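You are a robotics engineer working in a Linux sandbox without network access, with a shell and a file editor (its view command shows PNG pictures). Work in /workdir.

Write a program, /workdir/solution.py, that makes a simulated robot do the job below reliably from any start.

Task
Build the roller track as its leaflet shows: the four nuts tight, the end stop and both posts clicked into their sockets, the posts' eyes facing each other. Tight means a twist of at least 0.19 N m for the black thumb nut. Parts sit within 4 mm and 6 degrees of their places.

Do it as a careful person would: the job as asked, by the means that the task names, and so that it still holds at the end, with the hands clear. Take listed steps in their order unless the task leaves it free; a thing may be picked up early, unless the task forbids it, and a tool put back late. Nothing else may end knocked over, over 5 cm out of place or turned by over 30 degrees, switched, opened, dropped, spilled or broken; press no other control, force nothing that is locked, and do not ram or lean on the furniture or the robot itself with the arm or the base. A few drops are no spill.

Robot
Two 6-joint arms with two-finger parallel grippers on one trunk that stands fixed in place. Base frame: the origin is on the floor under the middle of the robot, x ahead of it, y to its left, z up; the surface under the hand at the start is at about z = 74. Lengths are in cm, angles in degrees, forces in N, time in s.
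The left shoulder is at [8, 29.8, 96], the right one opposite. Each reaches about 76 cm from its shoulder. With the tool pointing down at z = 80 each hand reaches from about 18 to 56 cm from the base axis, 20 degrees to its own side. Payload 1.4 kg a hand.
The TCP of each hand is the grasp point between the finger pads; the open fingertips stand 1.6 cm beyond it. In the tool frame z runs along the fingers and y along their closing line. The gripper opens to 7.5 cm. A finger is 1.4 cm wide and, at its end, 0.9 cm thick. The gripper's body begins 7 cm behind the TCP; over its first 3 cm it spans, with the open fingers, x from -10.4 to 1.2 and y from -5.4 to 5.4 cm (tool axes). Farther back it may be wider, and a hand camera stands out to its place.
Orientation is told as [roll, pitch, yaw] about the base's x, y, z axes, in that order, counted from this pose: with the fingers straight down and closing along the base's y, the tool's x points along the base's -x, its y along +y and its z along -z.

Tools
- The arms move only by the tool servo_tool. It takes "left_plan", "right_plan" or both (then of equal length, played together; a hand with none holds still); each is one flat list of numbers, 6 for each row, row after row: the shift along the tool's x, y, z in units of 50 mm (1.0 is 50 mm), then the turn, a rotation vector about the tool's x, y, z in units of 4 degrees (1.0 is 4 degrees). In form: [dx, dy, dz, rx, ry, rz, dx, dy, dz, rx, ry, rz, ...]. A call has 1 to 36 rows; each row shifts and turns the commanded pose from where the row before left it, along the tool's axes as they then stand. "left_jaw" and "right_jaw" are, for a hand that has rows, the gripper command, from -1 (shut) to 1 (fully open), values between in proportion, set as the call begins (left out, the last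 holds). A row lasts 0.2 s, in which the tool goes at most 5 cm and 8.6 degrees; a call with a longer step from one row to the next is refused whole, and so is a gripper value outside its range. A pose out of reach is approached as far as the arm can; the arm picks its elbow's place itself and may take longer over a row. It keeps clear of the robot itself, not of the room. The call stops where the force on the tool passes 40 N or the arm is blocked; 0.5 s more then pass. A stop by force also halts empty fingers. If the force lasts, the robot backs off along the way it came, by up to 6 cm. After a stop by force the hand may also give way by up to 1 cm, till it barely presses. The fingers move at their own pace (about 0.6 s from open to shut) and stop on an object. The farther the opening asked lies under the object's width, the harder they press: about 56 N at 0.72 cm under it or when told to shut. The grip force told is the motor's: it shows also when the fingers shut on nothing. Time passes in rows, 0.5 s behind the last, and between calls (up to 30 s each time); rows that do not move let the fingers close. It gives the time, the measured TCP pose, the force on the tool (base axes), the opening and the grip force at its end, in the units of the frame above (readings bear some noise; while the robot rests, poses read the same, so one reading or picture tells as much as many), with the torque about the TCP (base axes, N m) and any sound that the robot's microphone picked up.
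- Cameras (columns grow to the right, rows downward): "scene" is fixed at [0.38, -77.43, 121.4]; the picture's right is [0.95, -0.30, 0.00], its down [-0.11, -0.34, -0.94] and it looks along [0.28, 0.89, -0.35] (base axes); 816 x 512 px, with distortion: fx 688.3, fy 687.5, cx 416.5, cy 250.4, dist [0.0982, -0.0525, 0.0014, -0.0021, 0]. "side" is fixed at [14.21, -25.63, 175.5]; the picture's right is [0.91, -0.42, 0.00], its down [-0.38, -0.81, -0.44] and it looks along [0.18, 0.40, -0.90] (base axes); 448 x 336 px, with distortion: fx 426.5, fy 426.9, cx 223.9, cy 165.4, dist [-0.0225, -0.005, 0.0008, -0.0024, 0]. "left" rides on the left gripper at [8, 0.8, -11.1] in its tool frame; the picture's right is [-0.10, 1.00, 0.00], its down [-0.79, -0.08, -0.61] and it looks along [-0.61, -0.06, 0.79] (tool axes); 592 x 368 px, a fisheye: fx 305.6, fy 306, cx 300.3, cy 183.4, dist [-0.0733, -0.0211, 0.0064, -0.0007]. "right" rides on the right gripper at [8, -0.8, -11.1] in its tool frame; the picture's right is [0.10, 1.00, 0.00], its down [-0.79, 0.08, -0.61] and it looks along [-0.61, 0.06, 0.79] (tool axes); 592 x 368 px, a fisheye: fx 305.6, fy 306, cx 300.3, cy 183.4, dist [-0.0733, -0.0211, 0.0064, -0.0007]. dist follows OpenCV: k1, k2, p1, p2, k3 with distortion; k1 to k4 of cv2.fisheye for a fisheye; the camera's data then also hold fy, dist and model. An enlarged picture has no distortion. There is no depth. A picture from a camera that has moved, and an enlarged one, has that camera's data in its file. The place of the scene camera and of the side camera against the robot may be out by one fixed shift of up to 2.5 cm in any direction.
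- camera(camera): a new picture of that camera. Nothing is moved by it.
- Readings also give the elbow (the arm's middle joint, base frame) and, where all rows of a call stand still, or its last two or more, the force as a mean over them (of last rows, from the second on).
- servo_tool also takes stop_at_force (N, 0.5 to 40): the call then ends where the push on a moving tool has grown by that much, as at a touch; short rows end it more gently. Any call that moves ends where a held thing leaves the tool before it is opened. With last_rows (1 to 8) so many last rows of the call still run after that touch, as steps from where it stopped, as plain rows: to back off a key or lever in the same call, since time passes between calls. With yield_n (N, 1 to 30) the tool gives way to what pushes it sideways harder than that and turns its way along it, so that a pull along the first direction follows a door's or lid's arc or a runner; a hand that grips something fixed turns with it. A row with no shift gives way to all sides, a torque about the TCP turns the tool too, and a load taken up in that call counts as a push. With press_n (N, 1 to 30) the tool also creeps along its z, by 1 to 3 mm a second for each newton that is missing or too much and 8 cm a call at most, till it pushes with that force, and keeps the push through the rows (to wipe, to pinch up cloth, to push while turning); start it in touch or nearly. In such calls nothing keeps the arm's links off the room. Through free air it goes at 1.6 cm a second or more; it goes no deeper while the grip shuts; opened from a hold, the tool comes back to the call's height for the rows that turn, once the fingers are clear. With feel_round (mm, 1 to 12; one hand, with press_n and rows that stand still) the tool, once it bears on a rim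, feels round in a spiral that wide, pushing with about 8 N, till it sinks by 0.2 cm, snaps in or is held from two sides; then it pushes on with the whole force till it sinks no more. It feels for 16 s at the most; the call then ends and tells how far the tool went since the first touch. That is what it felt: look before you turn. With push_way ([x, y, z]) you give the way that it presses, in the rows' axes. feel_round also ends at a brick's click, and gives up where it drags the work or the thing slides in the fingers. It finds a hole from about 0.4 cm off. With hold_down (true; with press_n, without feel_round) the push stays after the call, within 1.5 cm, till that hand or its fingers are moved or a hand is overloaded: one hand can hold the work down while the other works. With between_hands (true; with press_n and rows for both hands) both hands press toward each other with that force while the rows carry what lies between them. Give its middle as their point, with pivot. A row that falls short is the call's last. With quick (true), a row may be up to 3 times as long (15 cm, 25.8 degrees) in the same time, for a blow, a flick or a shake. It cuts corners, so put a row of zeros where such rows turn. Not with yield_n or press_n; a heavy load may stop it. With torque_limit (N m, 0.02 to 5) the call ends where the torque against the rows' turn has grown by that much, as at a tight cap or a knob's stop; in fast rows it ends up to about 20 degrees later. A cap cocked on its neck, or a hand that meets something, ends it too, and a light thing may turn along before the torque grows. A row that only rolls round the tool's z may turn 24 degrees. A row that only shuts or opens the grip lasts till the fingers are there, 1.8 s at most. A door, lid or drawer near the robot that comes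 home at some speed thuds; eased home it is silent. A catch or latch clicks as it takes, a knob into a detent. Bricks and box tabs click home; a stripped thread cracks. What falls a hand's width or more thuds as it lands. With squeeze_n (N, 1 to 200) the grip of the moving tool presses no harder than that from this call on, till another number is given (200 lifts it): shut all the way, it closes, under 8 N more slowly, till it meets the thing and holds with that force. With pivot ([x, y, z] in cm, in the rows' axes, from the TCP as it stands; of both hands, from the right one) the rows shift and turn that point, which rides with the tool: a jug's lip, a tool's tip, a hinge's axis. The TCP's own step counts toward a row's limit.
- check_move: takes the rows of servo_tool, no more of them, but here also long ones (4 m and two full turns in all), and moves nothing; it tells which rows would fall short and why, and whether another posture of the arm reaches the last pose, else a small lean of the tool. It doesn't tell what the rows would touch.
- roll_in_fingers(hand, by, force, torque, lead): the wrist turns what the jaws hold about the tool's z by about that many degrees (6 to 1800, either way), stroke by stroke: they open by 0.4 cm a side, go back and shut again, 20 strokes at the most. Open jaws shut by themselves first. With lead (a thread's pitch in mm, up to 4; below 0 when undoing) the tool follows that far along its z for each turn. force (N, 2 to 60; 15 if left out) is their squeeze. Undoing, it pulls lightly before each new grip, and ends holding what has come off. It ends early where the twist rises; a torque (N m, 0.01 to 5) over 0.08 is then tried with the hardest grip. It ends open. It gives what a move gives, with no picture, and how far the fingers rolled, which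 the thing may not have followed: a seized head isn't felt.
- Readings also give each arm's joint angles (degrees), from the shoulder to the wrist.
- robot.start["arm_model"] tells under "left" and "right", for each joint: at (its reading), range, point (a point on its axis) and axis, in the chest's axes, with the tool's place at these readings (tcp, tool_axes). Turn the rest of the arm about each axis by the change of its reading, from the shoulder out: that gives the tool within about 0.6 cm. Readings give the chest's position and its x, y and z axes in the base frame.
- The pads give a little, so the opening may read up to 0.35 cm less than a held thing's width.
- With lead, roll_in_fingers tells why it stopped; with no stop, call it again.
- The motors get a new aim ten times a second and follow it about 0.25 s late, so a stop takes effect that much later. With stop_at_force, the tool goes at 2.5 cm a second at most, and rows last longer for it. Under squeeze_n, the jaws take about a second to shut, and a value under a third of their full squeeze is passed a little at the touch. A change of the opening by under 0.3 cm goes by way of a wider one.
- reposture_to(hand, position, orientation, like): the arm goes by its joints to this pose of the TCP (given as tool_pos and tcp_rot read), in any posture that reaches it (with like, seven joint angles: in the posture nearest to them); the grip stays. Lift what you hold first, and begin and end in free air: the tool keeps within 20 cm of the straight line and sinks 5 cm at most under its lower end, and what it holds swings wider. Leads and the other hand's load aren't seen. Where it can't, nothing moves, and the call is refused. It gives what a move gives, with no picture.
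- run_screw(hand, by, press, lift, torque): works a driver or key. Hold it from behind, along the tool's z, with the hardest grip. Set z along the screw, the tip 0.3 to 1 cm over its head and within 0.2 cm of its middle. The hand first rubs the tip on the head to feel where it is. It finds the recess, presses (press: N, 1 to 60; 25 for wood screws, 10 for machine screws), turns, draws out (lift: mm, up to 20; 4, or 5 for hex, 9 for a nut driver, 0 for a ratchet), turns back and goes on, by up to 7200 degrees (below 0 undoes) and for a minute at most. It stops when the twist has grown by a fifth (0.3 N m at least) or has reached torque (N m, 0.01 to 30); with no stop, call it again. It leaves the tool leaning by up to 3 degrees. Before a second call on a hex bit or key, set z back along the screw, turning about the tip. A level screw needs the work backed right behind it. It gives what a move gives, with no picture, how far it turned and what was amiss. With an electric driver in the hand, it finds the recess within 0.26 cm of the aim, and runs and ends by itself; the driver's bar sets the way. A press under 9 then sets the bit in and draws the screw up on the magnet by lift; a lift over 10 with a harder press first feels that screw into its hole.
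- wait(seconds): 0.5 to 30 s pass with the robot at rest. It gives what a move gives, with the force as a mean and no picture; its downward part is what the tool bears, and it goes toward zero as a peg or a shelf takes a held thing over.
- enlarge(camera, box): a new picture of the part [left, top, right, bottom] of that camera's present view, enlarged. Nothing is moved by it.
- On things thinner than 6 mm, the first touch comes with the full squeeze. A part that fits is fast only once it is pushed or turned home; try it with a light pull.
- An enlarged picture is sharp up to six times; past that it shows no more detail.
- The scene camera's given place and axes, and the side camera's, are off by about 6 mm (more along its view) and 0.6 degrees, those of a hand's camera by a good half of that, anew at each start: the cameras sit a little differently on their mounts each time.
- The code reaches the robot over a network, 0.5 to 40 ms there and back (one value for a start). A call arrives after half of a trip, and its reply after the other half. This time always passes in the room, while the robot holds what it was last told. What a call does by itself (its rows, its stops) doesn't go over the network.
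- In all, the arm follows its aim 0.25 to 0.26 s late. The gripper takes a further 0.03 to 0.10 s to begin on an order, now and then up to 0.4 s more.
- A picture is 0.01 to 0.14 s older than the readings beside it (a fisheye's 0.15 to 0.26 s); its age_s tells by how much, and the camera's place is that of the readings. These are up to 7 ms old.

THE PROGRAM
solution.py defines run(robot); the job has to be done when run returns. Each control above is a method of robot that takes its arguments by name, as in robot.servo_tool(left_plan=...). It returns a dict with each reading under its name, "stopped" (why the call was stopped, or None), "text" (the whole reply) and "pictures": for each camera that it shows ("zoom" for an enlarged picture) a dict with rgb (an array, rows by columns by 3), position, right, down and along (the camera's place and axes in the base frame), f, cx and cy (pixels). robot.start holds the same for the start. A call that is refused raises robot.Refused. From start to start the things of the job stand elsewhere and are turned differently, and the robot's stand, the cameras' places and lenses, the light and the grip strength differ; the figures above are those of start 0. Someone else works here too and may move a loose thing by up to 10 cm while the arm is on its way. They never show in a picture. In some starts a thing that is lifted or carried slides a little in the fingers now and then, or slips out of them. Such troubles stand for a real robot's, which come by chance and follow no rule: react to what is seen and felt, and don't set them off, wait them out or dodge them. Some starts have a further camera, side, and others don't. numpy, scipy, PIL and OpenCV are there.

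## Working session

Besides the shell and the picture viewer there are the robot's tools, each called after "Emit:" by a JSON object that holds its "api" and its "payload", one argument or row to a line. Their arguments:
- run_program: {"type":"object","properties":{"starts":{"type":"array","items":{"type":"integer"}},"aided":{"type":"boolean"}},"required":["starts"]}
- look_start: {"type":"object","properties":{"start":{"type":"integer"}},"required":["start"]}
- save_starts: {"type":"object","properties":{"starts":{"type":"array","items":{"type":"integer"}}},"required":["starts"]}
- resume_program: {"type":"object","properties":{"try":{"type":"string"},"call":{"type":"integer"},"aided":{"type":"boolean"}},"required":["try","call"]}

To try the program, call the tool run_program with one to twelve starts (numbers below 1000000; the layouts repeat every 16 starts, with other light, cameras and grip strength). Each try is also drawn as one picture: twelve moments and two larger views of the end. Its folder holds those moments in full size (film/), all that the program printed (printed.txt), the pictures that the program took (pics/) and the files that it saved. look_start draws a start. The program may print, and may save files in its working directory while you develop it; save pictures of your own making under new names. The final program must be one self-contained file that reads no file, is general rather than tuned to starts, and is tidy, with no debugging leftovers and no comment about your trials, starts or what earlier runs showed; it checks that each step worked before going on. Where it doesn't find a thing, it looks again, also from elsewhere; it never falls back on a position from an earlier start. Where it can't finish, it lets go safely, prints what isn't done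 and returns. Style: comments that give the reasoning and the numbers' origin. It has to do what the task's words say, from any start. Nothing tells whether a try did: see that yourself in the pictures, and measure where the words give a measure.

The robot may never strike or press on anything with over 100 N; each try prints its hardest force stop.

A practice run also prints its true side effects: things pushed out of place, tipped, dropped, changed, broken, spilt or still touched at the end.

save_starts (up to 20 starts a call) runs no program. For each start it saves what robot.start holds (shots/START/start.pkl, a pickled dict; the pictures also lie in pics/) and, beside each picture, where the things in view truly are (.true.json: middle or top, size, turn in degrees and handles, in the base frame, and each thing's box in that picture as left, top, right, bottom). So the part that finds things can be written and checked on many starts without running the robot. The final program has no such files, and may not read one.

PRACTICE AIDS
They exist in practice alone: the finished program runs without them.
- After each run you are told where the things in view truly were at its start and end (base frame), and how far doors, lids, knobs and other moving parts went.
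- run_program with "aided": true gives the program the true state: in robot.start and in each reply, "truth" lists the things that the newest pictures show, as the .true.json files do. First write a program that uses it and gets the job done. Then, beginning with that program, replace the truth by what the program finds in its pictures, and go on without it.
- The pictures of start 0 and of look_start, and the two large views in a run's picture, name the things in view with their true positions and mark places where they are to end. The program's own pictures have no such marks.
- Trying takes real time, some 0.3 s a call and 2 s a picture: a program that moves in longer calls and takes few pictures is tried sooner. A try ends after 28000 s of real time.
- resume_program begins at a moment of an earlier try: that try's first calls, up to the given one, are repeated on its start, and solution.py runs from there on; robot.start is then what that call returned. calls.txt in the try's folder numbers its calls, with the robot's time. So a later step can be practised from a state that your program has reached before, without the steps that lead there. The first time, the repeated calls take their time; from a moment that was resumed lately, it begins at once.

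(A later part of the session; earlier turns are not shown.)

```bash
cd /workdir; cat src/30* src/35*
```

```text
# ------------------------------------------------------------------------------------------------------------- vision

HUES = {  # middle and half width of the hue, least saturation
    "red": (0, 17, 0.4), "blue": (218, 20, 0.4), "green": (143, 25, 0.35), "yellow": (50, 12, 0.5), "wood": (34, 13, 0.25)}
PAINT = {"roller": "green", "rail": "yellow", "stop": "red", "sender": "blue"}


class View:
    """An enlarged hand-camera picture. Its pose follows the arm's calibration, also a later one."""

    def __init__(self, arm, picture):
        self.arm, self.rgb = arm, picture["rgb"]
        self.width = max(arm.width, arm.span if arm.held else 0)  # the fingers give round a load
        self.read = joints(shift(*-arm.told_base) @ picture_pose(picture) @ inv(arm.told_mount)) + arm.lash
        self.f, self.centre = picture["f"], np.array([picture["cx"], picture["cy"]]) - 0.5
        self.size = np.array(self.rgb.shape[1::-1])
        lab = cv2.GaussianBlur(cv2.cvtColor(self.rgb.astype(np.float32) / 255, cv2.COLOR_RGB2Lab), (0, 0), 0.6)
        self.lab = (100 * lab).astype(np.int16)  # whole hundredths take half the memory
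        self.maps, self.outlines, self.fix = {}, {}, np.eye(4)
        self.beside = []  # the other hand's solids, with their poses

    @property
    def tool(self):
        return self.fix @ self.arm.forward(self.read + self.arm.offsets)

    @property
    def pose(self):
        return self.tool @ self.arm.mount

    def project(self, Q):
        return Q[..., :2] / np.maximum(Q[..., 2:], 1e-3) * self.f + self.centre

    def profiles(self, px, normal, reach):
        """Lab colours across the picture's edges, a pixel apart and averaged a little along them."""
        across = np.arange(-reach, reach + 1)[:, None] * normal[:, None]
        return sum(sample(self.lab, (px + k * normal[:, ::-1] * (1, -1))[:, None] + across) / 300 for k in (-1.7, 0, 1.7))

    def colour(self, name):
        """How well each pixel has the colour, from 0 to 255; "open" marks those that the gripper does not hide."""
        if "open" not in self.maps:
            self.sort_colours()
        if name == "busy" and name not in self.maps:
            reach = int(self.f / 25) | 1  # the width of a post's stem, seen from afar
            self.maps[name] = cv2.dilate(self.edges()[0], np.ones((reach, reach), np.uint8))
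        return 255 - self.maps[name[4:]] if name.startswith("not ") else self.maps[name]

    def sort_colours(self):
        free = np.full(self.rgb.shape[:2], 255, np.uint8)
        for solid, M in gripper(np.eye(4), self.width, SEEN_FINGERS):
            Q = apply(inv(self.arm.mount) @ M, solid.points)
            cv2.fillConvexPoly(free, cv2.convexHull(self.project(Q[Q[:, 2] > 1.5]).astype(np.int32)), 0)
        rgb = cv2.GaussianBlur(self.rgb, (0, 0), 0.8).astype(np.float32) + 4
        self.white = self.arm.white
        if self.white is None:
            # The table is grey, so in a wide view the commonest tint near grey is that of the light and the camera.
            some = rgb[::6, ::6][free[::6, ::6] > 0]
            tints, tint = np.log(some / some.mean(1, keepdims=True)), np.zeros(3)
            for width in (0.3, 0.2, 0.12, 0.08):
                grey = np.exp(-0.5 * (norm(tints - tint) / width) ** 2) * some.mean(1)
                tint = grey @ tints / (grey.sum() + 1e-6)
            self.white = np.exp(tint) * np.percentile(some.mean(1)[grey >= np.median(grey)], 80)
        hue, saturation, value = cv2.split(cv2.cvtColor((rgb / self.white).astype(np.float32), cv2.COLOR_RGB2HSV))
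        maps = {key: ramp(abs((hue - middle + 180) % 360 - 180), half + 4, half - 4) * ramp(saturation, least - 0.1, least + 0.1)
                for key, (middle, half, least) in HUES.items()}
        maps["dark"] = ramp(value, 0.8, 0.55) * ramp(saturation, 0.45, 0.3)
        maps["lighter"] = 1 - 0.6 * maps["dark"]  # asks little, as shadows and the bench's edge are dark too
        maps["black"] = ramp(value, 0.5, 0.3) * ramp(saturation, 0.6, 0.4)
        maps["pale"] = ramp(value, 0.3, 0.5) * ramp(saturation, 0.3, 0.18)
        self.maps.update({key: (255 * m).astype(np.uint8) for key, m in maps.items()}, open=free)

    def edges(self):
        """How clear an edge each pixel has, and across which direction, in steps of 1/256 of a half turn."""
        if "edges" not in self.maps:
            lab = cv2.GaussianBlur(self.lab.astype(np.float32) / 100, (0, 0), 0.7)
            dx, dy = (cv2.Sobel(lab, cv2.CV_32F, i, 1 - i) / 8 for i in (1, 0))
            xx, yy, xy = (dx * dx).sum(2), (dy * dy).sum(2), (dx * dy).sum(2)
            self.maps["edges"] = ((255 * (xx + yy) / (xx + yy + 1)).astype(np.uint8),
                                  (np.arctan2(2 * xy, xx - yy) * 128 / np.pi % 256).astype(np.uint8))
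        return self.maps["edges"]


def sample(image, px):
    return cv2.remap(image, px.astype(np.float32), None, cv2.INTER_LINEAR, borderMode=cv2.BORDER_REPLICATE)


def outline(view, camera, thing, M, blockers, spacing):
    """Points on the edges that the view shows of a thing at M, in its frame: places, directions and ways out of it."""
    N = inv(camera) @ M
    eye, E = inv(N)[:3, 3], thing.solid.edges
    front = np.einsum("ek,efk->fe", eye - E[:, 0], E[:, 2:]) > 0
    rim = front[0] ^ front[1]
    drawn = rim | thing.solid.sharp & front[0]
    E, rim = E[drawn], rim[drawn]
    ends = apply(N, E[:, :2])
    ends[..., 2] = np.maximum(ends[..., 2], 2)
    length = np.minimum(norm(view.project(ends[:, 0]) - view.project(ends[:, 1])), 3000)
    count = np.diff(np.r_[0, np.round(np.cumsum(length) / spacing)]).astype(int)
    e = np.repeat(np.arange(len(E)), count)
    t = (np.arange(len(e)) - np.repeat(np.cumsum(count) - count, count) + 0.5) / count[e]
    P = E[e, 0] + t[:, None] * (E[e, 1] - E[e, 0])
    Q = apply(N, P)
    px = view.project(Q)
    ok = (Q[:, 2] > 2) & (px > 3).all(1) & (px < view.size - 4).all(1)
    P, e = P[ok], e[ok]
    for other, W, margin in [(thing.solid, M, 0)] + blockers:
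        back = inv(W)
        A, source = apply(back @ M, P + 0.02 * (E[e, 2] + E[e, 3])), apply(back, camera[:3, 3])
        way = other.middle - source
        near = np.flatnonzero(way @ way - (unit(A - source) @ way) ** 2 < (other.radius + 0.2) ** 2)
        if len(near):
            gone = near[other.hides(A[near], source, margin)]
            P, e = np.delete(P, gone, 0), np.delete(e, gone)
    return P, unit(E[e, 1] - E[e, 0]), (E[e, 2] + E[e, 3]) * rim[e, None]


class Match:
    """The four strongest picture edges beside each point of some moved things' outlines, up to reach cm away."""

    def __init__(self, view, things, move, reach, others):
        camera, poses, spacing = view.pose, [move @ thing.pose for thing in things], 5 if reach < 0.3 else 9
        self.view, self.from_base, outlines, blockers = view, inv(camera), [], None
        for thing, M in zip(things, poses):
            # Working out what is hidden takes most of the time, and it changes little while the thing stays near.
            corners, known = apply(self.from_base @ M, thing.solid.bounds), view.outlines.get((thing, spacing))
            if not known or norm(corners - known[0]).max() > 0.05 + 2 * reach:
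                blockers = blockers or ([(t.solid, W, 0.04) for t, W in zip(things, poses)] + [(t.solid, t.pose, 0.04) for t in others]
                                        + [(s, W, 0.03) for s, W in gripper(view.tool, view.width, SEEN_FINGERS) + view.beside])
                known = view.outlines[thing, spacing] = corners, *outline(
                    view, camera, thing, M, [b for b in blockers if b[1] is not M], spacing)
            outlines.append((apply(M, known[1]), known[2] @ M[:3, :3].T, known[3] @ M[:3, :3].T))
        self.P, along, out = map(np.vstack, zip(*outlines))
        if not len(self.P):
            return
        Q = apply(self.from_base, self.P)
        self.px = view.project(Q)
        self.normal = unit(view.project(apply(self.from_base, self.P + 0.01 * along)) - self.px)[:, ::-1] * (1, -1)
        self.scale = view.f / np.median(Q[:, 2])
        self.reach = np.clip(reach * self.scale, 2.5, 40)
        r = int(np.ceil(self.reach))
        colours = view.profiles(self.px, self.normal, r + 2)
        slope = norm(colours[:, 2:] - colours[:, :-2]) / 2
        a, b, c = slope[:, :-2], slope[:, 1:-1], slope[:, 2:]
        peaks = np.where((b > a) & (b >= c), b, 0)
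        best = np.argsort(-peaks, axis=1)[:, :4]
        fraction = np.clip((a - c) / np.minimum(2 * (a - 2 * b + c), -1e-6), -0.5, 0.5)
        self.offset = best - r + np.take_along_axis(fraction, best, 1)
        peaks = np.take_along_axis(peaks, best, 1)
        # One Lab unit a pixel is about what stands out from the grain.
        self.strength = peaks ** 2 / (peaks ** 2 + 1) * np.sqrt(peaks / (peaks[:, :1] + 1e-6))
        # An edge of a painted part counts little unless it has that colour on its inner side, or on both sides.
        side = np.sum((view.project(apply(self.from_base, self.P + 0.01 * out)) - self.px) * self.normal, 1)
        inner = (0.5 + np.sign(side.round(6)) / 2)[:, None]
        kinds = np.repeat([thing.kind for thing in things], [len(P) for P, _, _ in outlines])
        for kind in set(kinds) & set(PAINT):
            before, after = (sample(view.colour(PAINT[kind]), self.px[:, None] + (self.offset + k)[..., None] *
                                    self.normal[:, None]) / 255 for k in (-3, 3))
            self.strength[kinds == kind] *= (0.3 + 0.7 * (inner * before + (1 - inner) * after))[kinds == kind]

    def weigh(self, move, sigma):
        Q = apply(self.from_base @ move, self.P)
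        miss = self.offset - np.sum((self.view.project(Q) - self.px) * self.normal, 1)[:, None]
        return Q, miss, self.strength * np.exp(-0.5 * (miss / sigma) ** 2)

    def hits(self, move):
        """How well each point lies on an edge. Edges are rounded by some 0.03 cm, which close up is over a pixel."""
        return self.weigh(move, max(1, 0.035 * self.scale))[2].max(1)

    def equations(self, move, frame, sigma):
        """Normal equations for a further step in the given frame."""
        Q, miss, w = self.weigh(move, sigma)
        total = w.sum(1)
        miss = (w * miss).sum(1) / (total + 1e-9)
        w = total / (total + 0.15) / (2 * max(sigma, 1)) ** 2  # halved, as neighbouring points err together
        N = self.from_base @ frame
        g = np.c_[self.normal, -np.sum(self.normal * Q[:, :2], 1) / Q[:, 2]] * self.view.f / Q[:, 2:] @ N[:3, :3]
        J = np.hstack([g, np.radians(cross(apply(inv(N), Q), g))])
        return J.T @ (J * w[:, None]), J.T @ (w * miss)


class Fit:
    """Moves some things, as one, onto the edges in the views; pose is where the first of them comes to lie.

    doubt holds the standard errors of their places in cm and degrees, along and about the axes of frame (the first
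    thing's upright frame if none is given), and x a first step. score is the share of the outline that ends on edges.
    """

    def __init__(self, things, views, doubt, reaches=(0.5, 0.2, 0.08), others=(), frame=None, x=np.zeros(6)):
        frame = level(things[0].pose) if frame is None else frame
        prior, others = np.diag(1 / np.square(doubt)), [thing for thing in others if thing not in things]
        for reach in reaches:
            begun = frame @ step(x)
            matches = [m for m in (Match(view, things, begun @ inv(frame), reach, others) for view in views) if len(m.P)]
            for share in np.geomspace(0.5, 0.2, 6):
                F, H, g = frame @ step(x), prior.copy(), -prior @ x
                for m in matches:
                    h, b = m.equations(F @ inv(begun), F, max(share * m.reach, 0.8))
                    H, g = H + h, g + b
                x = twist(step(x) @ step(1.3 * np.linalg.solve(H, g)))  # reweighting converges slowly, so overshoot
        self.move, self.x, self.information = frame @ step(x) @ inv(frame), x, H - prior
        self.pose = self.move @ things[0].pose
        hits = [m.hits(frame @ step(x) @ inv(begun)) for m in matches]
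        self.each = np.array([(h.mean(), len(h)) for h in hits]).ravel()
        self.count = sum(map(len, hits))
        self.score = sum(h.sum() for h in hits) / (self.count + 5)


def spread(a, b, reach):
    """First steps for a fit: a grid of three by three along two axes."""
    return [reach * (i * np.eye(6)[a] + j * np.eye(6)[b]) for i in (0, -1, 1) for j in (0, -1, 1)]


def best_fit(things, views, doubt, starts, others, frame=None, reach=0.5):
    """Tries a fit from several first steps, since parallel edges and shadows offer false ones."""
    rough = [Fit(things, views, doubt, (reach, 0.6 * reach), others, frame, np.asarray(x, float)) for x in starts]
    rough.sort(key=lambda fit: -fit.score)
    fits = [Fit(things, views, doubt, (0.2, 0.08), others, frame, fit.x) for fit in rough[:2]]
    return max(fits, key=lambda fit: fit.score)


def finger_outline(view, mount):
    """Pixels on both fingers' silhouettes, with their outward normals."""
    counts = (16, 12, 6, 3, 0, 6, 10, 10)
    P, D = np.array([(a + (i + 0.5) / n * (b - a), unit(b - a))
                     for a, b, n in zip(FINGER_OUTLINE, FINGER_OUTLINE[1:], counts) for i in range(n)]).swapaxes(0, 1)
    P = np.vstack([(P + (0, view.width / 2, 0)) * (1, s, 1) for s in SIGNS])
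    D = np.vstack([D * (s, 1, s) for s in SIGNS])
    px = view.project(apply(inv(mount), P))
    return px, unit(view.project(apply(inv(mount), P + 0.01 * D)) - px)[:, ::-1] * (-1, 1)


def find_mount(arm, views):
    """The camera's pose in the tool frame, from pictures of the dark fingers at two openings."""
    shifts = box(range(-90, 91, 3), range(-90, 91, 3), [0])[:, :2]
    score = 0
    for view in views:
        slope = np.stack(np.gradient(cv2.GaussianBlur(view.lab[..., 0] / 100, (0, 0), 3))[::-1], -1)
        px, normal = finger_outline(view, arm.told_mount)
        at = np.clip(np.round(px + shifts[:, None]), 0, view.size - 1).astype(int)
        score += np.clip(np.sum(slope[at[..., 1], at[..., 0]] * normal, -1), 0, 3).mean(1)
    x = np.r_[-shifts[score.argmax()] / views[0].f * 13, 0, 0, 0, 0]  # the fingers are some 13 cm from the camera
    doubt = np.repeat([0.4, 0.25], 3)  # how differently the cameras sit on their mounts
    for reach in (20, 10, 5, 3):
        seen = []
        for view in views:
            px, normal = finger_outline(view, arm.told_mount @ step(x))
            light = view.profiles(px, normal, reach + 2)[..., 0]
            slope = (light[:, 2:] - light[:, :-2]) / 2
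            k = slope[:, 1:-1].argmax(1)
            a, b, c = (slope[np.arange(len(k)), k + i] for i in range(3))
            offset = k - reach + np.clip((a - c) / np.minimum(2 * (a - 2 * b + c), -1e-6), -0.5, 0.5)
            ok = (b > 2) & (px > 5).all(1) & (px < view.size - 6).all(1)
            seen.append((view, ok, normal, px + offset[:, None] * normal))
        result = least_squares(lambda x: np.concatenate(
            [np.sum((finger_outline(view, arm.told_mount @ step(x))[0] - px) * normal, 1)[ok]
             for view, ok, normal, px in seen] + [x / doubt]), x, loss="soft_l1", max_nfev=12)
        x = result.x
    # The outline has 252 points in the two pictures; a true fit has most of them within a pixel.
    return arm.told_mount @ step(x) if np.sum(abs(result.fun) < 1) > 130 else None


# ------------------------------------------------------------------------------------------------------------- search

def column(*heights):
    return box([0], [0], heights)


# For each kind: the turn after which it looks the same, the grid step of a search, and points that have a colour seen
# from any side ("not" for those beside it that must not have it). The first group lies about the upright axis.
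LOOKS = {
    "bed": (360, 1.0, [("dark", box((-2, 2), (-2, 2), [1])), ("dark", box((-7, -3.5, 3.5, 7), (-6, 0, 6), [1])),
                       ("red", box((9.5, 12.1), pair(1.3), [1.7])), ("blue", box(pair(1.3), (-7.5, -4.9), [1.7]))]),
    "full tray": (180, 0.7, [("green", column(2)), ("green", box(NOTCHES, (-2.3, 0, 2.3), [2])),
                             ("wood", box((-8.5, -5.4, -1.8, 1.8, 5.4, 8.5), pair(3.6), [2.2]))]),
    "full rack": (180, 0.7, [("wood", column(0.75)), ("wood", box((-8.5, -4, 0, 4, 8.5), (-3.5, 0, 3.5), [0.75])),
                             ("not wood", np.vstack([box(pair(12), (-3, 0, 3), [0]), box((-6, 0, 6), pair(7), [0])]))]),
    "tray": (180, 0.7, [("wood", column(0.45)), ("wood", box((-8.5, -5.4, -1.8, 1.8, 5.4, 8.5), pair(3.6), [2.2]))]),
    "leaflet": (80, 0.7, [("green", on_leaflet([4.7], (-0.5, 0, 0.5))), ("yellow", on_leaflet((3.1, 6.3), (-3, 0, 3))),
                          ("not dark", on_leaflet((1.6, 10.5, 20), (8, 19, 22, 33)))]),
    "plate": (180, 0.5, [("busy", column(4.2)), ("busy", box(NOTCHES, [0], [4.2])),
                         ("pale", box((-9, -5.4, -1.8, 1.8, 5.4, 9), [0], (2, 4.4)))]),
    "lying plate": (360, 0.5, [("busy", column(3.6)), ("busy", box(NOTCHES, [0], [3.6])), ("busy", box(pair(9.9), [0], (1, 3.5))),
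                               ("pale", box((-9, -5.4, -1.8, 1.8, 5.4, 9), [0], (1, 3.8))), ("not busy", box(NOTCHES, [0], [1.6]))]),
    "rail": (180, 0.5, [("yellow", column(0.6)), ("yellow", box((-11.4, -8, -4, 4, 8, 11.4), pair(0.4), [0.6])),
                        ("not yellow", box((-14.5, -12.9, 12.9, 14.5), [0], [0.5])),
                        ("not yellow", box((-8, 0, 8), pair(1.9), [0.6]))]),
    "roller": (180, 0.5, [("green", column(0)), ("green", box(pair(0.5), (-2.5, 0, 2.5), [0])),
                          ("not green", box([0], pair(4), [0]))]),
    "nut": (0, 0.4, [("dark", drum([(0.6, 0.9)], 6)), ("lighter", drum([(2.1, 0.8)], 10))]),
    "stop": (180, 0.5, [("red", column(0.6, 2, 4, 6.3)), ("red", box([0], pair(1.7), (2, 4, 6.3)))]),
    "sender": (90, 0.5, [("blue", column(0.6, 2, 3.5, 5, 6.6, 7.8))]),
    "reflector": (90, 0.4, [("busy", column(0.6, 3, 5, 7.5)), ("pale", column(0.6, 2, 3.5, 5, 6.6, 7.8))]),
}
LOOKS["rack"] = LOOKS["full rack"]


def least_score(kind):
    """Half the score of a true fit. A roller's is low, as its round ends show few edges."""
    return 0.25 if kind == "roller" else 0.38


def lookup(view, Q):
    """Rows and columns of points in the camera's frame, and which of them the picture shows."""
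    px = view.project(Q) + 0.5
    x, y = np.moveaxis(np.clip(px, 0, view.size - 1).astype(np.int32), -1, 0)
    return (y, x), (Q[..., 2] > 2) & (px > 0).all(-1) & (px < view.size).all(-1) & (view.colour("open")[y, x] > 0)


def placed(N, P):
    """The points P under each of the poses N."""
    return np.einsum("kij,nj->kni", N[:, :3, :3], P, optimize=True) + N[:, None, :3, 3]


def colour_score(groups, poses, views, spread=0.0, unseen=0.2):
    """For each pose, how well the marks have their colours, forgiving spread cm; a hidden group scores unseen."""
    score = 1.0
    for name, P in groups:
        total, count = 0.0, 0.0
        for view in views:
            Q = placed(inv(view.pose) @ poses, P)
            at, seen = lookup(view, Q)
            if seen.any():
                size = 2 * int(spread * view.f / np.median(Q[seen, 2])) + 1
                image = cv2.dilate(view.colour(name), np.ones((size, size), np.uint8))
                total, count = total + (image[at] / 255 * seen).mean(1), count + seen.mean(1)
        score = score * (total + 0.1 * unseen) / (count + 0.1)
    return score * np.ones(len(poses))


def edge_score(solid, poses, views, spread):
    """For each pose, how much better the pictures' edges agree with the solid's than with edges across them."""
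    lengths = norm(solid.edges[:, 1] - solid.edges[:, 0]) * solid.sharp
    at = np.linspace(0, lengths.sum(), 122)[1:-1]
    e = np.searchsorted(np.cumsum(lengths), at)
    a, b, m, n = solid.edges[e].swapaxes(0, 1)
    P = b + unit(a - b) * (np.cumsum(lengths)[e] - at)[:, None]
    total, count = 0.0, 20.0
    for view in views:
        N = inv(view.pose) @ poses
        Q = placed(N, P)
        (y, x), seen = lookup(view, Q)
        if seen.any():
            rays = -np.einsum("kij,ki->kj", N[:, :3, :3], N[:, :3, 3])[:, None] - P
            seen &= np.maximum(np.sum(rays * m, -1), np.sum(rays * n, -1)) > 0
            along = view.project(placed(N, P + 0.05 * unit(b - a))) - view.project(Q)
            k = np.round(np.arctan2(along[..., 0], -along[..., 1]) * 8 / np.pi).astype(int) % 8
            size = 2 * int(spread * view.f / np.median(Q[..., 2]).clip(8) + 0.5) + 1
            clear, across = view.edges()
            maps = np.array([cv2.dilate(clear * (across - np.uint8((32 * i - 25) % 256) < 51), np.ones((size, size), np.uint8))
                             for i in range(8)])
            total = total + ((maps[k, y, x] / 255 - maps[(k + 4) % 8, y, x] / 510) * seen).sum(1)
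            count = count + seen.sum(1)
    return total / count * np.ones(len(poses))


def candidates(kind, views, allowed, count, rest=np.eye(4), spread=0.0):
    """The likeliest poses of a thing that rests on the table where the function allowed says so, best first."""
    period, grid, groups = LOOKS[kind]
    solid, period = SOLIDS[kind], period if tilt(rest) < 1 else 360
    cells = box(np.arange(18, 85, grid), np.arange(-50, 60, grid), [TABLE])  # what the arms reach, and the leaflet
    cells = cells[allowed(cells)]
    poses = np.tile(rest, (len(cells), 1, 1))
    poses[:, :3, 3] += cells
    name, P = groups[0]
    out = norm(apply(rest, P)[:, :2])
    score = colour_score([(name, P[out < out.min() + 0.6])], poses, views, spread)
    cells = cells[np.argsort(-score)[:min(np.sum(score > 0.3), 6000)]]
    if not len(cells):
        return []
    span = norm(apply(rest, solid.corners)[:, :2]).max()
    turns = np.linspace(0, period, int(np.radians(period) * span / grid / 1.2) + 1, endpoint=False)
    best, scores = np.zeros((0, 4, 4)), np.zeros(0)
    for angle in turns:
        poses = np.tile(Rz(angle) @ rest, (len(cells), 1, 1))
        poses[:, :3, 3] += cells
        best, scores = np.r_[best, poses], np.r_[scores, colour_score(groups, poses, views, spread)]
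        keep = np.argsort(-scores)[:400 if kind in PAINT or span > 5 else 6000]  # small grey things are told by edges
        best, scores = best[keep], scores[keep]
    scores *= np.concatenate([edge_score(solid, best[i:i + 1000], views, 0.55 * grid + spread)
                              for i in range(0, len(best), 1000)]).clip(0.01)
    found = []
    while len(found) < count and scores.max() > 0:
        found.append(best[scores.argmax()])
        scores[norm(best[:, :3, 3] - found[-1][:3, 3]) < min(span, 2.0) + 0.2] = 0
    return found


def lengthwise(rail, view, others):
    """How far a rail's colour lies along its length from where it is thought to be, which its long edges cannot tell."""
    marks, steps = box(np.arange(-24, 24, 0.25), [0], [0.55]), np.arange(-12, 12.1, 0.25)
    P, eye = apply(rail.pose, marks), view.pose[:3, 3]
    at, seen = lookup(view, apply(inv(view.pose), P))
    for other in others:
        seen &= ~other.solid.hides(apply(inv(other.pose), P), apply(inv(other.pose), eye), 0.3)
    yellow, eye = (view.colour("yellow")[at] / 255 - 0.5) / 2 * seen, apply(inv(rail.pose), eye)
    gains = np.array([yellow @ rail.solid.hides(marks - (x, 0, 0), eye - (x, 0, 0)) for x in steps])
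    gains -= gains[steps == 0]  # in cm of the line that come to have the right colour
    best = np.argmax(gains - abs(steps) / 5)
    LOG("lengthwise", steps[best], gains[best]) if steps[best] else 0
    return steps[best] if gains[best] > 0.8 else 0


def shown(view, solid, M):
    """The share of a solid that lies in the picture and clear of the gripper."""
    return lookup(view, apply(inv(view.pose) @ M, solid.points))[1].mean()


def vouch(kind, views, guess, others):
    """Fits a candidate in each view that shows it, as the views disagree by millimetres. Gives a score and a pose."""
    solid, fits, hits = SOLIDS[kind], [], []
    for view in views:
        if shown(view, solid, guess) > 0.4:
            fits.append(Fit([Thing(kind, guess)], [view], (0.4, 0.4, 0.05, 0.2, 0.2, 15), (0.6, 0.3, 0.12), others))
            colour = colour_score(LOOKS[kind][2], fits[-1].pose[None], [view], unseen=1)[0]
            hits.append(fits[-1].score * fits[-1].count * min((2 if kind in PAINT else 1.25) * colour, 1))
    return (sum(hits) / (sum(f.count for f in fits) + 10), fits[np.argmax(hits)].pose) if fits else (0.0, guess)


def eye_forward(post, views, others):
    """The post's pose with its eye along y: of its four quarter turns, that with most of the eye's colour in place."""
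    marks = apply(shift(0, 1.18, 7.32) @ Rx(90), drum([(0.2, 0), (0.45, 0)], 8))
    marks = np.vstack([marks, apply(shift(0, 0.98, 7.32) @ Rx(90), drum([(0.7, 0)], 16))])
    colour, poses, votes = "red" if post.kind == "reflector" else "black", [post.pose @ Rz(90 * k) for k in range(4)], []
    for M in poses:
        votes.append(0.0)
        for view in views:
            if shown(view, post.solid, M) > 0.4:
                W = Fit([Thing(post.kind, M)], [view], (0.3, 0.3, 0.05, 0.2, 0.2, 4), (0.4, 0.15), others).pose
                Q = apply(inv(view.pose) @ W, marks)
                at, seen = lookup(view, Q)
                seen &= ~post.solid.hides(marks, apply(inv(W), view.pose[:3, 3]))
                votes[-1] += np.sum((view.colour(colour)[at] / 255 - 0.3) * seen * view.f / Q[:, 2])
    LOG("eye", post.kind, np.array(votes).round())
    return poses[np.argmax(votes)]
```

```bash
cd /workdir; cat src/40* 
```

```text
# --------------------------------------------------------------------------------------------------------------- arms
# Link lengths and ranges are those of robot.start["arm_model"], with all joints counted from the upright upper arm
# and the hanging hand: swing, shoulder, elbow, wrist pitch, wrist roll, hand turn. The elbow is kept 9 degrees short of
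# its stop, because a nearly straight arm falls centimetres short of where it is read to be.

LOWEST, HIGHEST = np.array([-148, -88, -57, -178, -88, -118]), np.array([148, 118, 85, -2, 88, 118])
UPPER_ARM, FOREARM, WRIST = 26.4, (24.5, 0, 6), 7.4
DOWN = Ry(180)
HAND = shift(-4.4, 0, -16.63) @ DOWN
# How far a joint's aim must lead before friction lets it go: some three quarters of what slow to-and-fro moves show,
# since too much lead makes corrections overshoot.
SLACK = np.array([0.03, 0.15, 0.06, 0.35, 0.35, 0.42])
STIFFNESS = np.array([250, 250, 200, 15, 9, 8])  # N m for each radian that a joint trails its aim
LASH = np.array([0.13, 0.04, 0.02, 0.04, 0.07, 0.05])  # how far pictures show each link to trail its motor's reading


def hand_pose(x, y, z, yaw=0.0, pitch=0.0):
    """Fingers down, the camera behind them as seen along yaw; a negative pitch leans the fingertips forward."""
    return shift(x, y, z) @ Rz(yaw) @ Ry(pitch) @ DOWN


def picture_pose(picture):
    u, _, v = np.linalg.svd(np.c_[picture["right"], picture["down"], picture["along"]])
    M = shift(*picture["position"])
    M[:3, :3] = u @ v
    return M


def chain(q):
    """The tool's pose from the foot of the arm."""
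    return (Rz(q[0]) @ shift(2) @ Ry(q[1]) @ shift(z=UPPER_ARM) @ Ry(q[2]) @ shift(*FOREARM)
            @ Ry(q[3]) @ shift(z=-WRIST) @ Rx(q[4]) @ Rz(q[5]) @ HAND)


def joints(M):
    """The inverse of chain, elbow up. Beyond reach the elbow comes out past its stop."""
    E = M @ inv(HAND)
    p = E[:3, 3]
    swing = np.degrees(np.arctan2(p[1], p[0]))
    R = Rz(-swing) @ E
    pitch = np.arctan2(R[0, 2], R[2, 2])
    roll, spin = np.arcsin(np.clip(-R[1, 2], -1, 1)), np.arctan2(R[1, 0], R[1, 1])
    out, up = np.hypot(p[0], p[1]) - 2 + WRIST * np.sin(pitch), p[2] + WRIST * np.cos(pitch)
    a, b = UPPER_ARM, norm(FOREARM)
    cosine = (out ** 2 + up ** 2 - a * a - b * b) / (2 * a * b)
    bend = np.arccos(max(cosine, -1)) if cosine < 1 else 1 - cosine
    shoulder = np.arctan2(out, up) - np.arctan2(b * np.sin(bend), a + b * np.cos(bend))
    elbow = bend - np.arctan2(FOREARM[0], FOREARM[2])
    return np.r_[swing, np.degrees([shoulder, elbow, pitch - shoulder - elbow, roll, spin])]


class Arm:
    """One arm in true coordinates: offsets turn the motors' readings into the joints' real angles.

    told is the tool's pose as it is read, counted from the told place of the arm's foot; base is the foot's true place.
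    """

    def __init__(self, robot, side):
        self.robot, self.side = robot, side
        self.told_base = np.array(robot.start["chest position"]) + (6, 30 if side == "left" else -30, 0)
        self.base, self.offsets, self.errors = self.told_base, np.zeros(6), np.zeros(9)
        picture = robot.start["pictures"].get(side) or robot.camera(camera=side)["pictures"][side]
        self.lens = {key: picture[key] for key in ("f", "fy", "cx", "cy", "dist")}
        self.frame = picture["rgb"].shape[1::-1]
        self.read, self.lash, self.white, self.heard = None, np.zeros(6), None, ""
        self.note(robot.start)
        self.restart()
        self.first = self.q
        self.told_mount = inv(shift(*self.told_base) @ self.told) @ picture_pose(picture)
        self.mount = self.told_mount
        self.held, self.span, self.fix = None, 0.0, np.eye(4)

    def correct(self, errors):
        """Takes six joint offsets and a small shift. In its first posture the tool's place is read about right."""
        self.goal = self.goal + errors[:6] - self.offsets
        self.errors, self.offsets = errors, errors[:6]
        self.base = self.told_base + (chain(self.first) - chain(self.first + self.offsets))[:3, 3] + errors[6:]

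    def forward(self, q):
        return shift(*self.base) @ chain(q)

    def inverse(self, M):
        return joints(shift(*-self.base) @ M)

    def margin(self, M):
        """Degrees to the nearest joint stop, of the readings or of an elbow that reaches M from the told foot."""
        read = self.inverse(M) - self.offsets
        least = np.minimum(read - LOWEST, HIGHEST - read).min()
        return least if least < 0 or read[2] > 0 else min(least, joints(shift(*-self.told_base) @ M)[2] - LOWEST[2])

    def note(self, reply):
        self.told = shift(*(reply[self.side + "_tool_pos"] - self.told_base))
        self.told[:3, :3] = Rotation.from_euler("xyz", reply[self.side + "_tcp_rot"], degrees=True).as_matrix()
        self.told = self.told @ DOWN
        before, self.read = self.read, joints(self.told)
        if before is not None:
            self.lash = np.clip(self.lash + before - self.read, -LASH, LASH)
        self.width, self.force = reply[self.side + "_width"], np.array(reply[self.side + "_ft_force"])
        self.torque = np.array(reply[self.side + "_torque"])
        self.reply, self.heard = reply, self.heard + str(reply.get("heard", ""))

    @property
    def q(self):
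        return self.read + self.lash + self.offsets

    @property
    def pose(self):
        return self.forward(self.q)

    def restart(self):
        """After a stop the robot takes up its aim from where the arm stands."""
        self.aim, self.goal, self.slack = self.told, self.q, -self.lash
        self.bias = self.miss = np.zeros(6)

    def rebase(self):
        """Takes the aim anew from the readings after a move through free air, when each joint trails by its slack.

        Rows are steps from the robot's aim, so a degree of error in it grows to half a cm within 30 cm.
        """
        self.goal = self.q
        self.bias = self.miss = np.zeros(6)
        self.aim = chain(self.goal - self.offsets + self.slack)

    def play(self, path, rest=3, width=None, **options):
        """Runs through joint angles, one row each, and tells whether it got to the end."""
        rows = []
        for q in path:
            self.slack = np.clip(self.slack + 6 * (q - self.goal), -SLACK - LASH, SLACK + LASH)
            self.goal = q
            aim = chain(q - self.offsets + self.slack + self.bias)
            x = twist(inv(self.aim) @ aim)
            parts = int(max(norm(x[:3]) / 4.8, norm(x[3:]) / 8.3)) + 1  # a row takes 5 cm and 8.6 degrees at most
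            for M in [self.aim @ step(x * (i + 1) / parts) for i in range(parts)]:
                rows.append(twist(inv(self.aim) @ M) / (5, 5, 5, 4, 4, 4))
                self.aim = M
        rows += [np.zeros(6)] * rest
        if width is not None and not self.held:
            options[self.side + "_jaw"] = float(np.clip(width / 3.75 - 1, -1, 1))
        for i in range(0, len(rows), 36):
            self.note(self.robot.servo_tool(**{self.side + "_plan": np.ravel(rows[i:i + 36]).tolist()}, **options))
            if self.reply["stopped"] or "as far as the arm can" in self.reply["text"]:
                self.restart()
            if self.held and ("left the tool" in self.reply["text"] or self.width < self.span - 0.45):
                raise Astray(self.held, "slipped out of the fingers")
            if self.reply["stopped"] or "as far as the arm can" in self.reply["text"]:
                return False
        return True

    def line(self, A, B, pace=1.0):
        """Joint angles along a straight line, in steps of pace cm or three times as many degrees."""
        x = twist(inv(A) @ B)
        n = int(max(norm(x[:3]), norm(x[3:]) / 3) / pace) + 1
        return [self.inverse(A @ step(x * (i + 1) / n)) for i in range(n)]

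    def slide(self, M, pace=1.0, **options):
        if self.margin(M) < -12:
            raise Trouble("a move is out of reach")
        return self.play(self.line(self.forward(self.goal), M, pace), **options)

    def jaws(self, width, rest=4, **options):
        self.play([], rest, width, **options)

    def bodies(self, M, width):
        return gripper(M, width, SOLID_FINGERS) + [(CAMERA, M)]

    def raised(self, q, floor):
        """The posture near q in which hand and load are above floor(points); at long reach it draws in and leans."""
        for _ in range(12):
            M = self.forward(q)
            P = [apply(W, solid.corners) for solid, W in self.bodies(M, 6)]
            P = np.vstack(P + ([apply(M @ self.held.local, self.held.solid.bounds)] if self.held else []))
            lack = np.max(floor(P) - P[:, 2])
            if lack < 0.05:
                break
            M = shift(z=min(lack, 3)) @ M
            inward = shift(*apply(Rz(q[0]), (-0.3, 0, 0)))
            for _ in range(20):
                if self.inverse(M)[2] > min(q[2], LOWEST[2] + 10):
                    break
                M = inward @ M
            q = self.inverse(M)
            q[3] = min(q[3], HIGHEST[3] + self.offsets[3] - 3)
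        return q

    def travel(self, M, floor, rest=4, **options):
        """Goes up, across above floor, and down to M."""
        start, end = self.goal, self.inverse(M)
        if self.margin(M) < -12:
            raise Trouble("a place is out of reach")
        a, b = self.raised(start, floor), self.raised(end, floor)
        way = [start] + self.line(self.forward(start), self.forward(a), 2)
        way += [self.raised(a + (b - a) * t, floor) for t in np.linspace(0, 1, 13)[1:]]
        way = np.array(way + self.line(self.forward(b), M, 2))
        moves = np.array([twist(inv(self.forward(p)) @ self.forward(q)) for p, q in zip(way, way[1:])])
        rows = np.r_[0, np.cumsum(np.maximum(norm(moves[:, :3]) / 3.5, norm(moves[:, 3:]) / 7.5) + 1e-6)]
        n = int(rows[-1]) + 3  # easing in and out takes a row at each end
        speed = np.minimum(np.minimum(np.arange(n) + 1, n - np.arange(n)), 3)
        at = np.cumsum(speed) / speed.sum() * rows[-1]
        self.bias = np.zeros(6)
        if not self.play(np.array([np.interp(at, rows, joint) for joint in way.T]).T, rest, **options):
            raise Trouble("the arm was stopped on its way: %s" % (self.reply["stopped"] or "out of reach"))
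        LOG("   miss", self.goal - self.q)
        self.rebase()

    def back_off(self, distance=4.0):
        """Draws the hand back along its fingers."""
        self.slide(self.pose @ shift(z=-distance), 1.5)
        self.rebase()

    def jacobian(self, q, point):
        """How far a point of the tool frame goes for each degree of each joint, one row for a joint."""
        return np.array([apply(self.forward(q + 0.1 * e), point) - apply(self.forward(q), point) for e in np.eye(6)]) / 0.1

    def bear(self, M, point, forces):
        """Stays at M while a point of the tool frame bears on something with these forces, one row each.

        Aiming lower would not do: the wrist is so soft that it would tilt, and push sideways by up to half as much.
        """
        q = self.inverse(M)
        lead = np.degrees(np.degrees(np.array(forces) @ self.jacobian(q, point).T / 100) / STIFFNESS)
        return self.play(q + lead)

    def nudge(self, M, point, sharp, above=0.0, **options):
        """One step from where the arm is read to be, to bring a point of the tool frame above its place under M.

        Friction makes small moves of the wrist uncertain. So wrist joints that are within sharp degrees are aimed at
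        the middle of the band in which it holds them, and the stiff first three joints make up for them.
        """
        now, q, place = self.q, self.inverse(M), apply(M, point) + (0, 0, above)
        q[3:] = np.where(abs(q - now)[3:] < sharp, now[3:], q[3:])
        for _ in range(2):
            J = self.jacobian(q, point)[:3]
            q[:3] += np.linalg.solve(J @ J.T + 1e-4 * np.eye(3), J @ (place - apply(self.forward(q), point)))
        miss = self.goal - now
        crept = (self.slack == 0) & (abs(miss) > 0.12)  # so its aim has wandered to the edge of the band
        gain = np.where(miss * self.miss < 0, 0.5, 1)  # a joint that has overshot would swing to and fro
        self.bias = np.clip(self.bias + gain * (miss + crept * np.sign(miss) * SLACK), -1.5, 1.5)
        self.goal, self.slack, self.miss = now, np.zeros(6), miss
        return self.play([q], **options)

    def settle(self, M, point, within, sharp, above=0.0, tries=4):
        for _ in range(tries):
            off = apply(self.pose, point) - apply(M, point) - (0, 0, above)
            if norm(off) < within and abs(self.inverse(M) - self.q)[3:].max() < 1.5 * sharp:
                break
            self.nudge(M, point, sharp, above)

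    def zoom(self, u, v, half):
        """An undistorted picture of the square about the direction (u, v, 1) of the hand camera."""
        lens = self.lens
        ends = np.array([[[u - half, v], [u + half, v]]], float)
        K = np.array([[lens["f"], 0, lens["cx"]], [0, lens["fy"], lens["cy"]], [0, 0, 1]], float)
        x, y = cv2.fisheye.distortPoints(ends, K, np.array(lens["dist"][:4], float))[0].T
        middle = np.clip(y.mean(), 6, self.frame[1] - 6)  # a flat box is filled out to a square, even past the frame
        frame = [max(x[0], 0), middle - 5, min(x[1], self.frame[0]), middle + 5]
        return View(self, self.robot.enlarge(camera=self.side, box=[int(round(b)) for b in frame])["pictures"]["zoom"])

    def look(self, points, spare=1.0):
        """A picture of these points, and of spare cm round them."""
        P = apply(inv(self.pose @ self.mount), points)
        depth = np.maximum(P[:, 2:], 4)
        low, high = ((P[:, :2] - spare) / depth).min(0), ((P[:, :2] + spare) / depth).max(0)
        low, high = np.clip(low, (-1, -1.4), (0.6, 0)), np.clip(high, (-0.6, -1), (1, 0.35))  # the palm hides v > 0.35
        middle = np.maximum((low + high) / 2, (-1, -0.64))
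        return self.zoom(*middle, np.clip(np.r_[middle - low, high - middle].max(), 0.14, 0.85))
```

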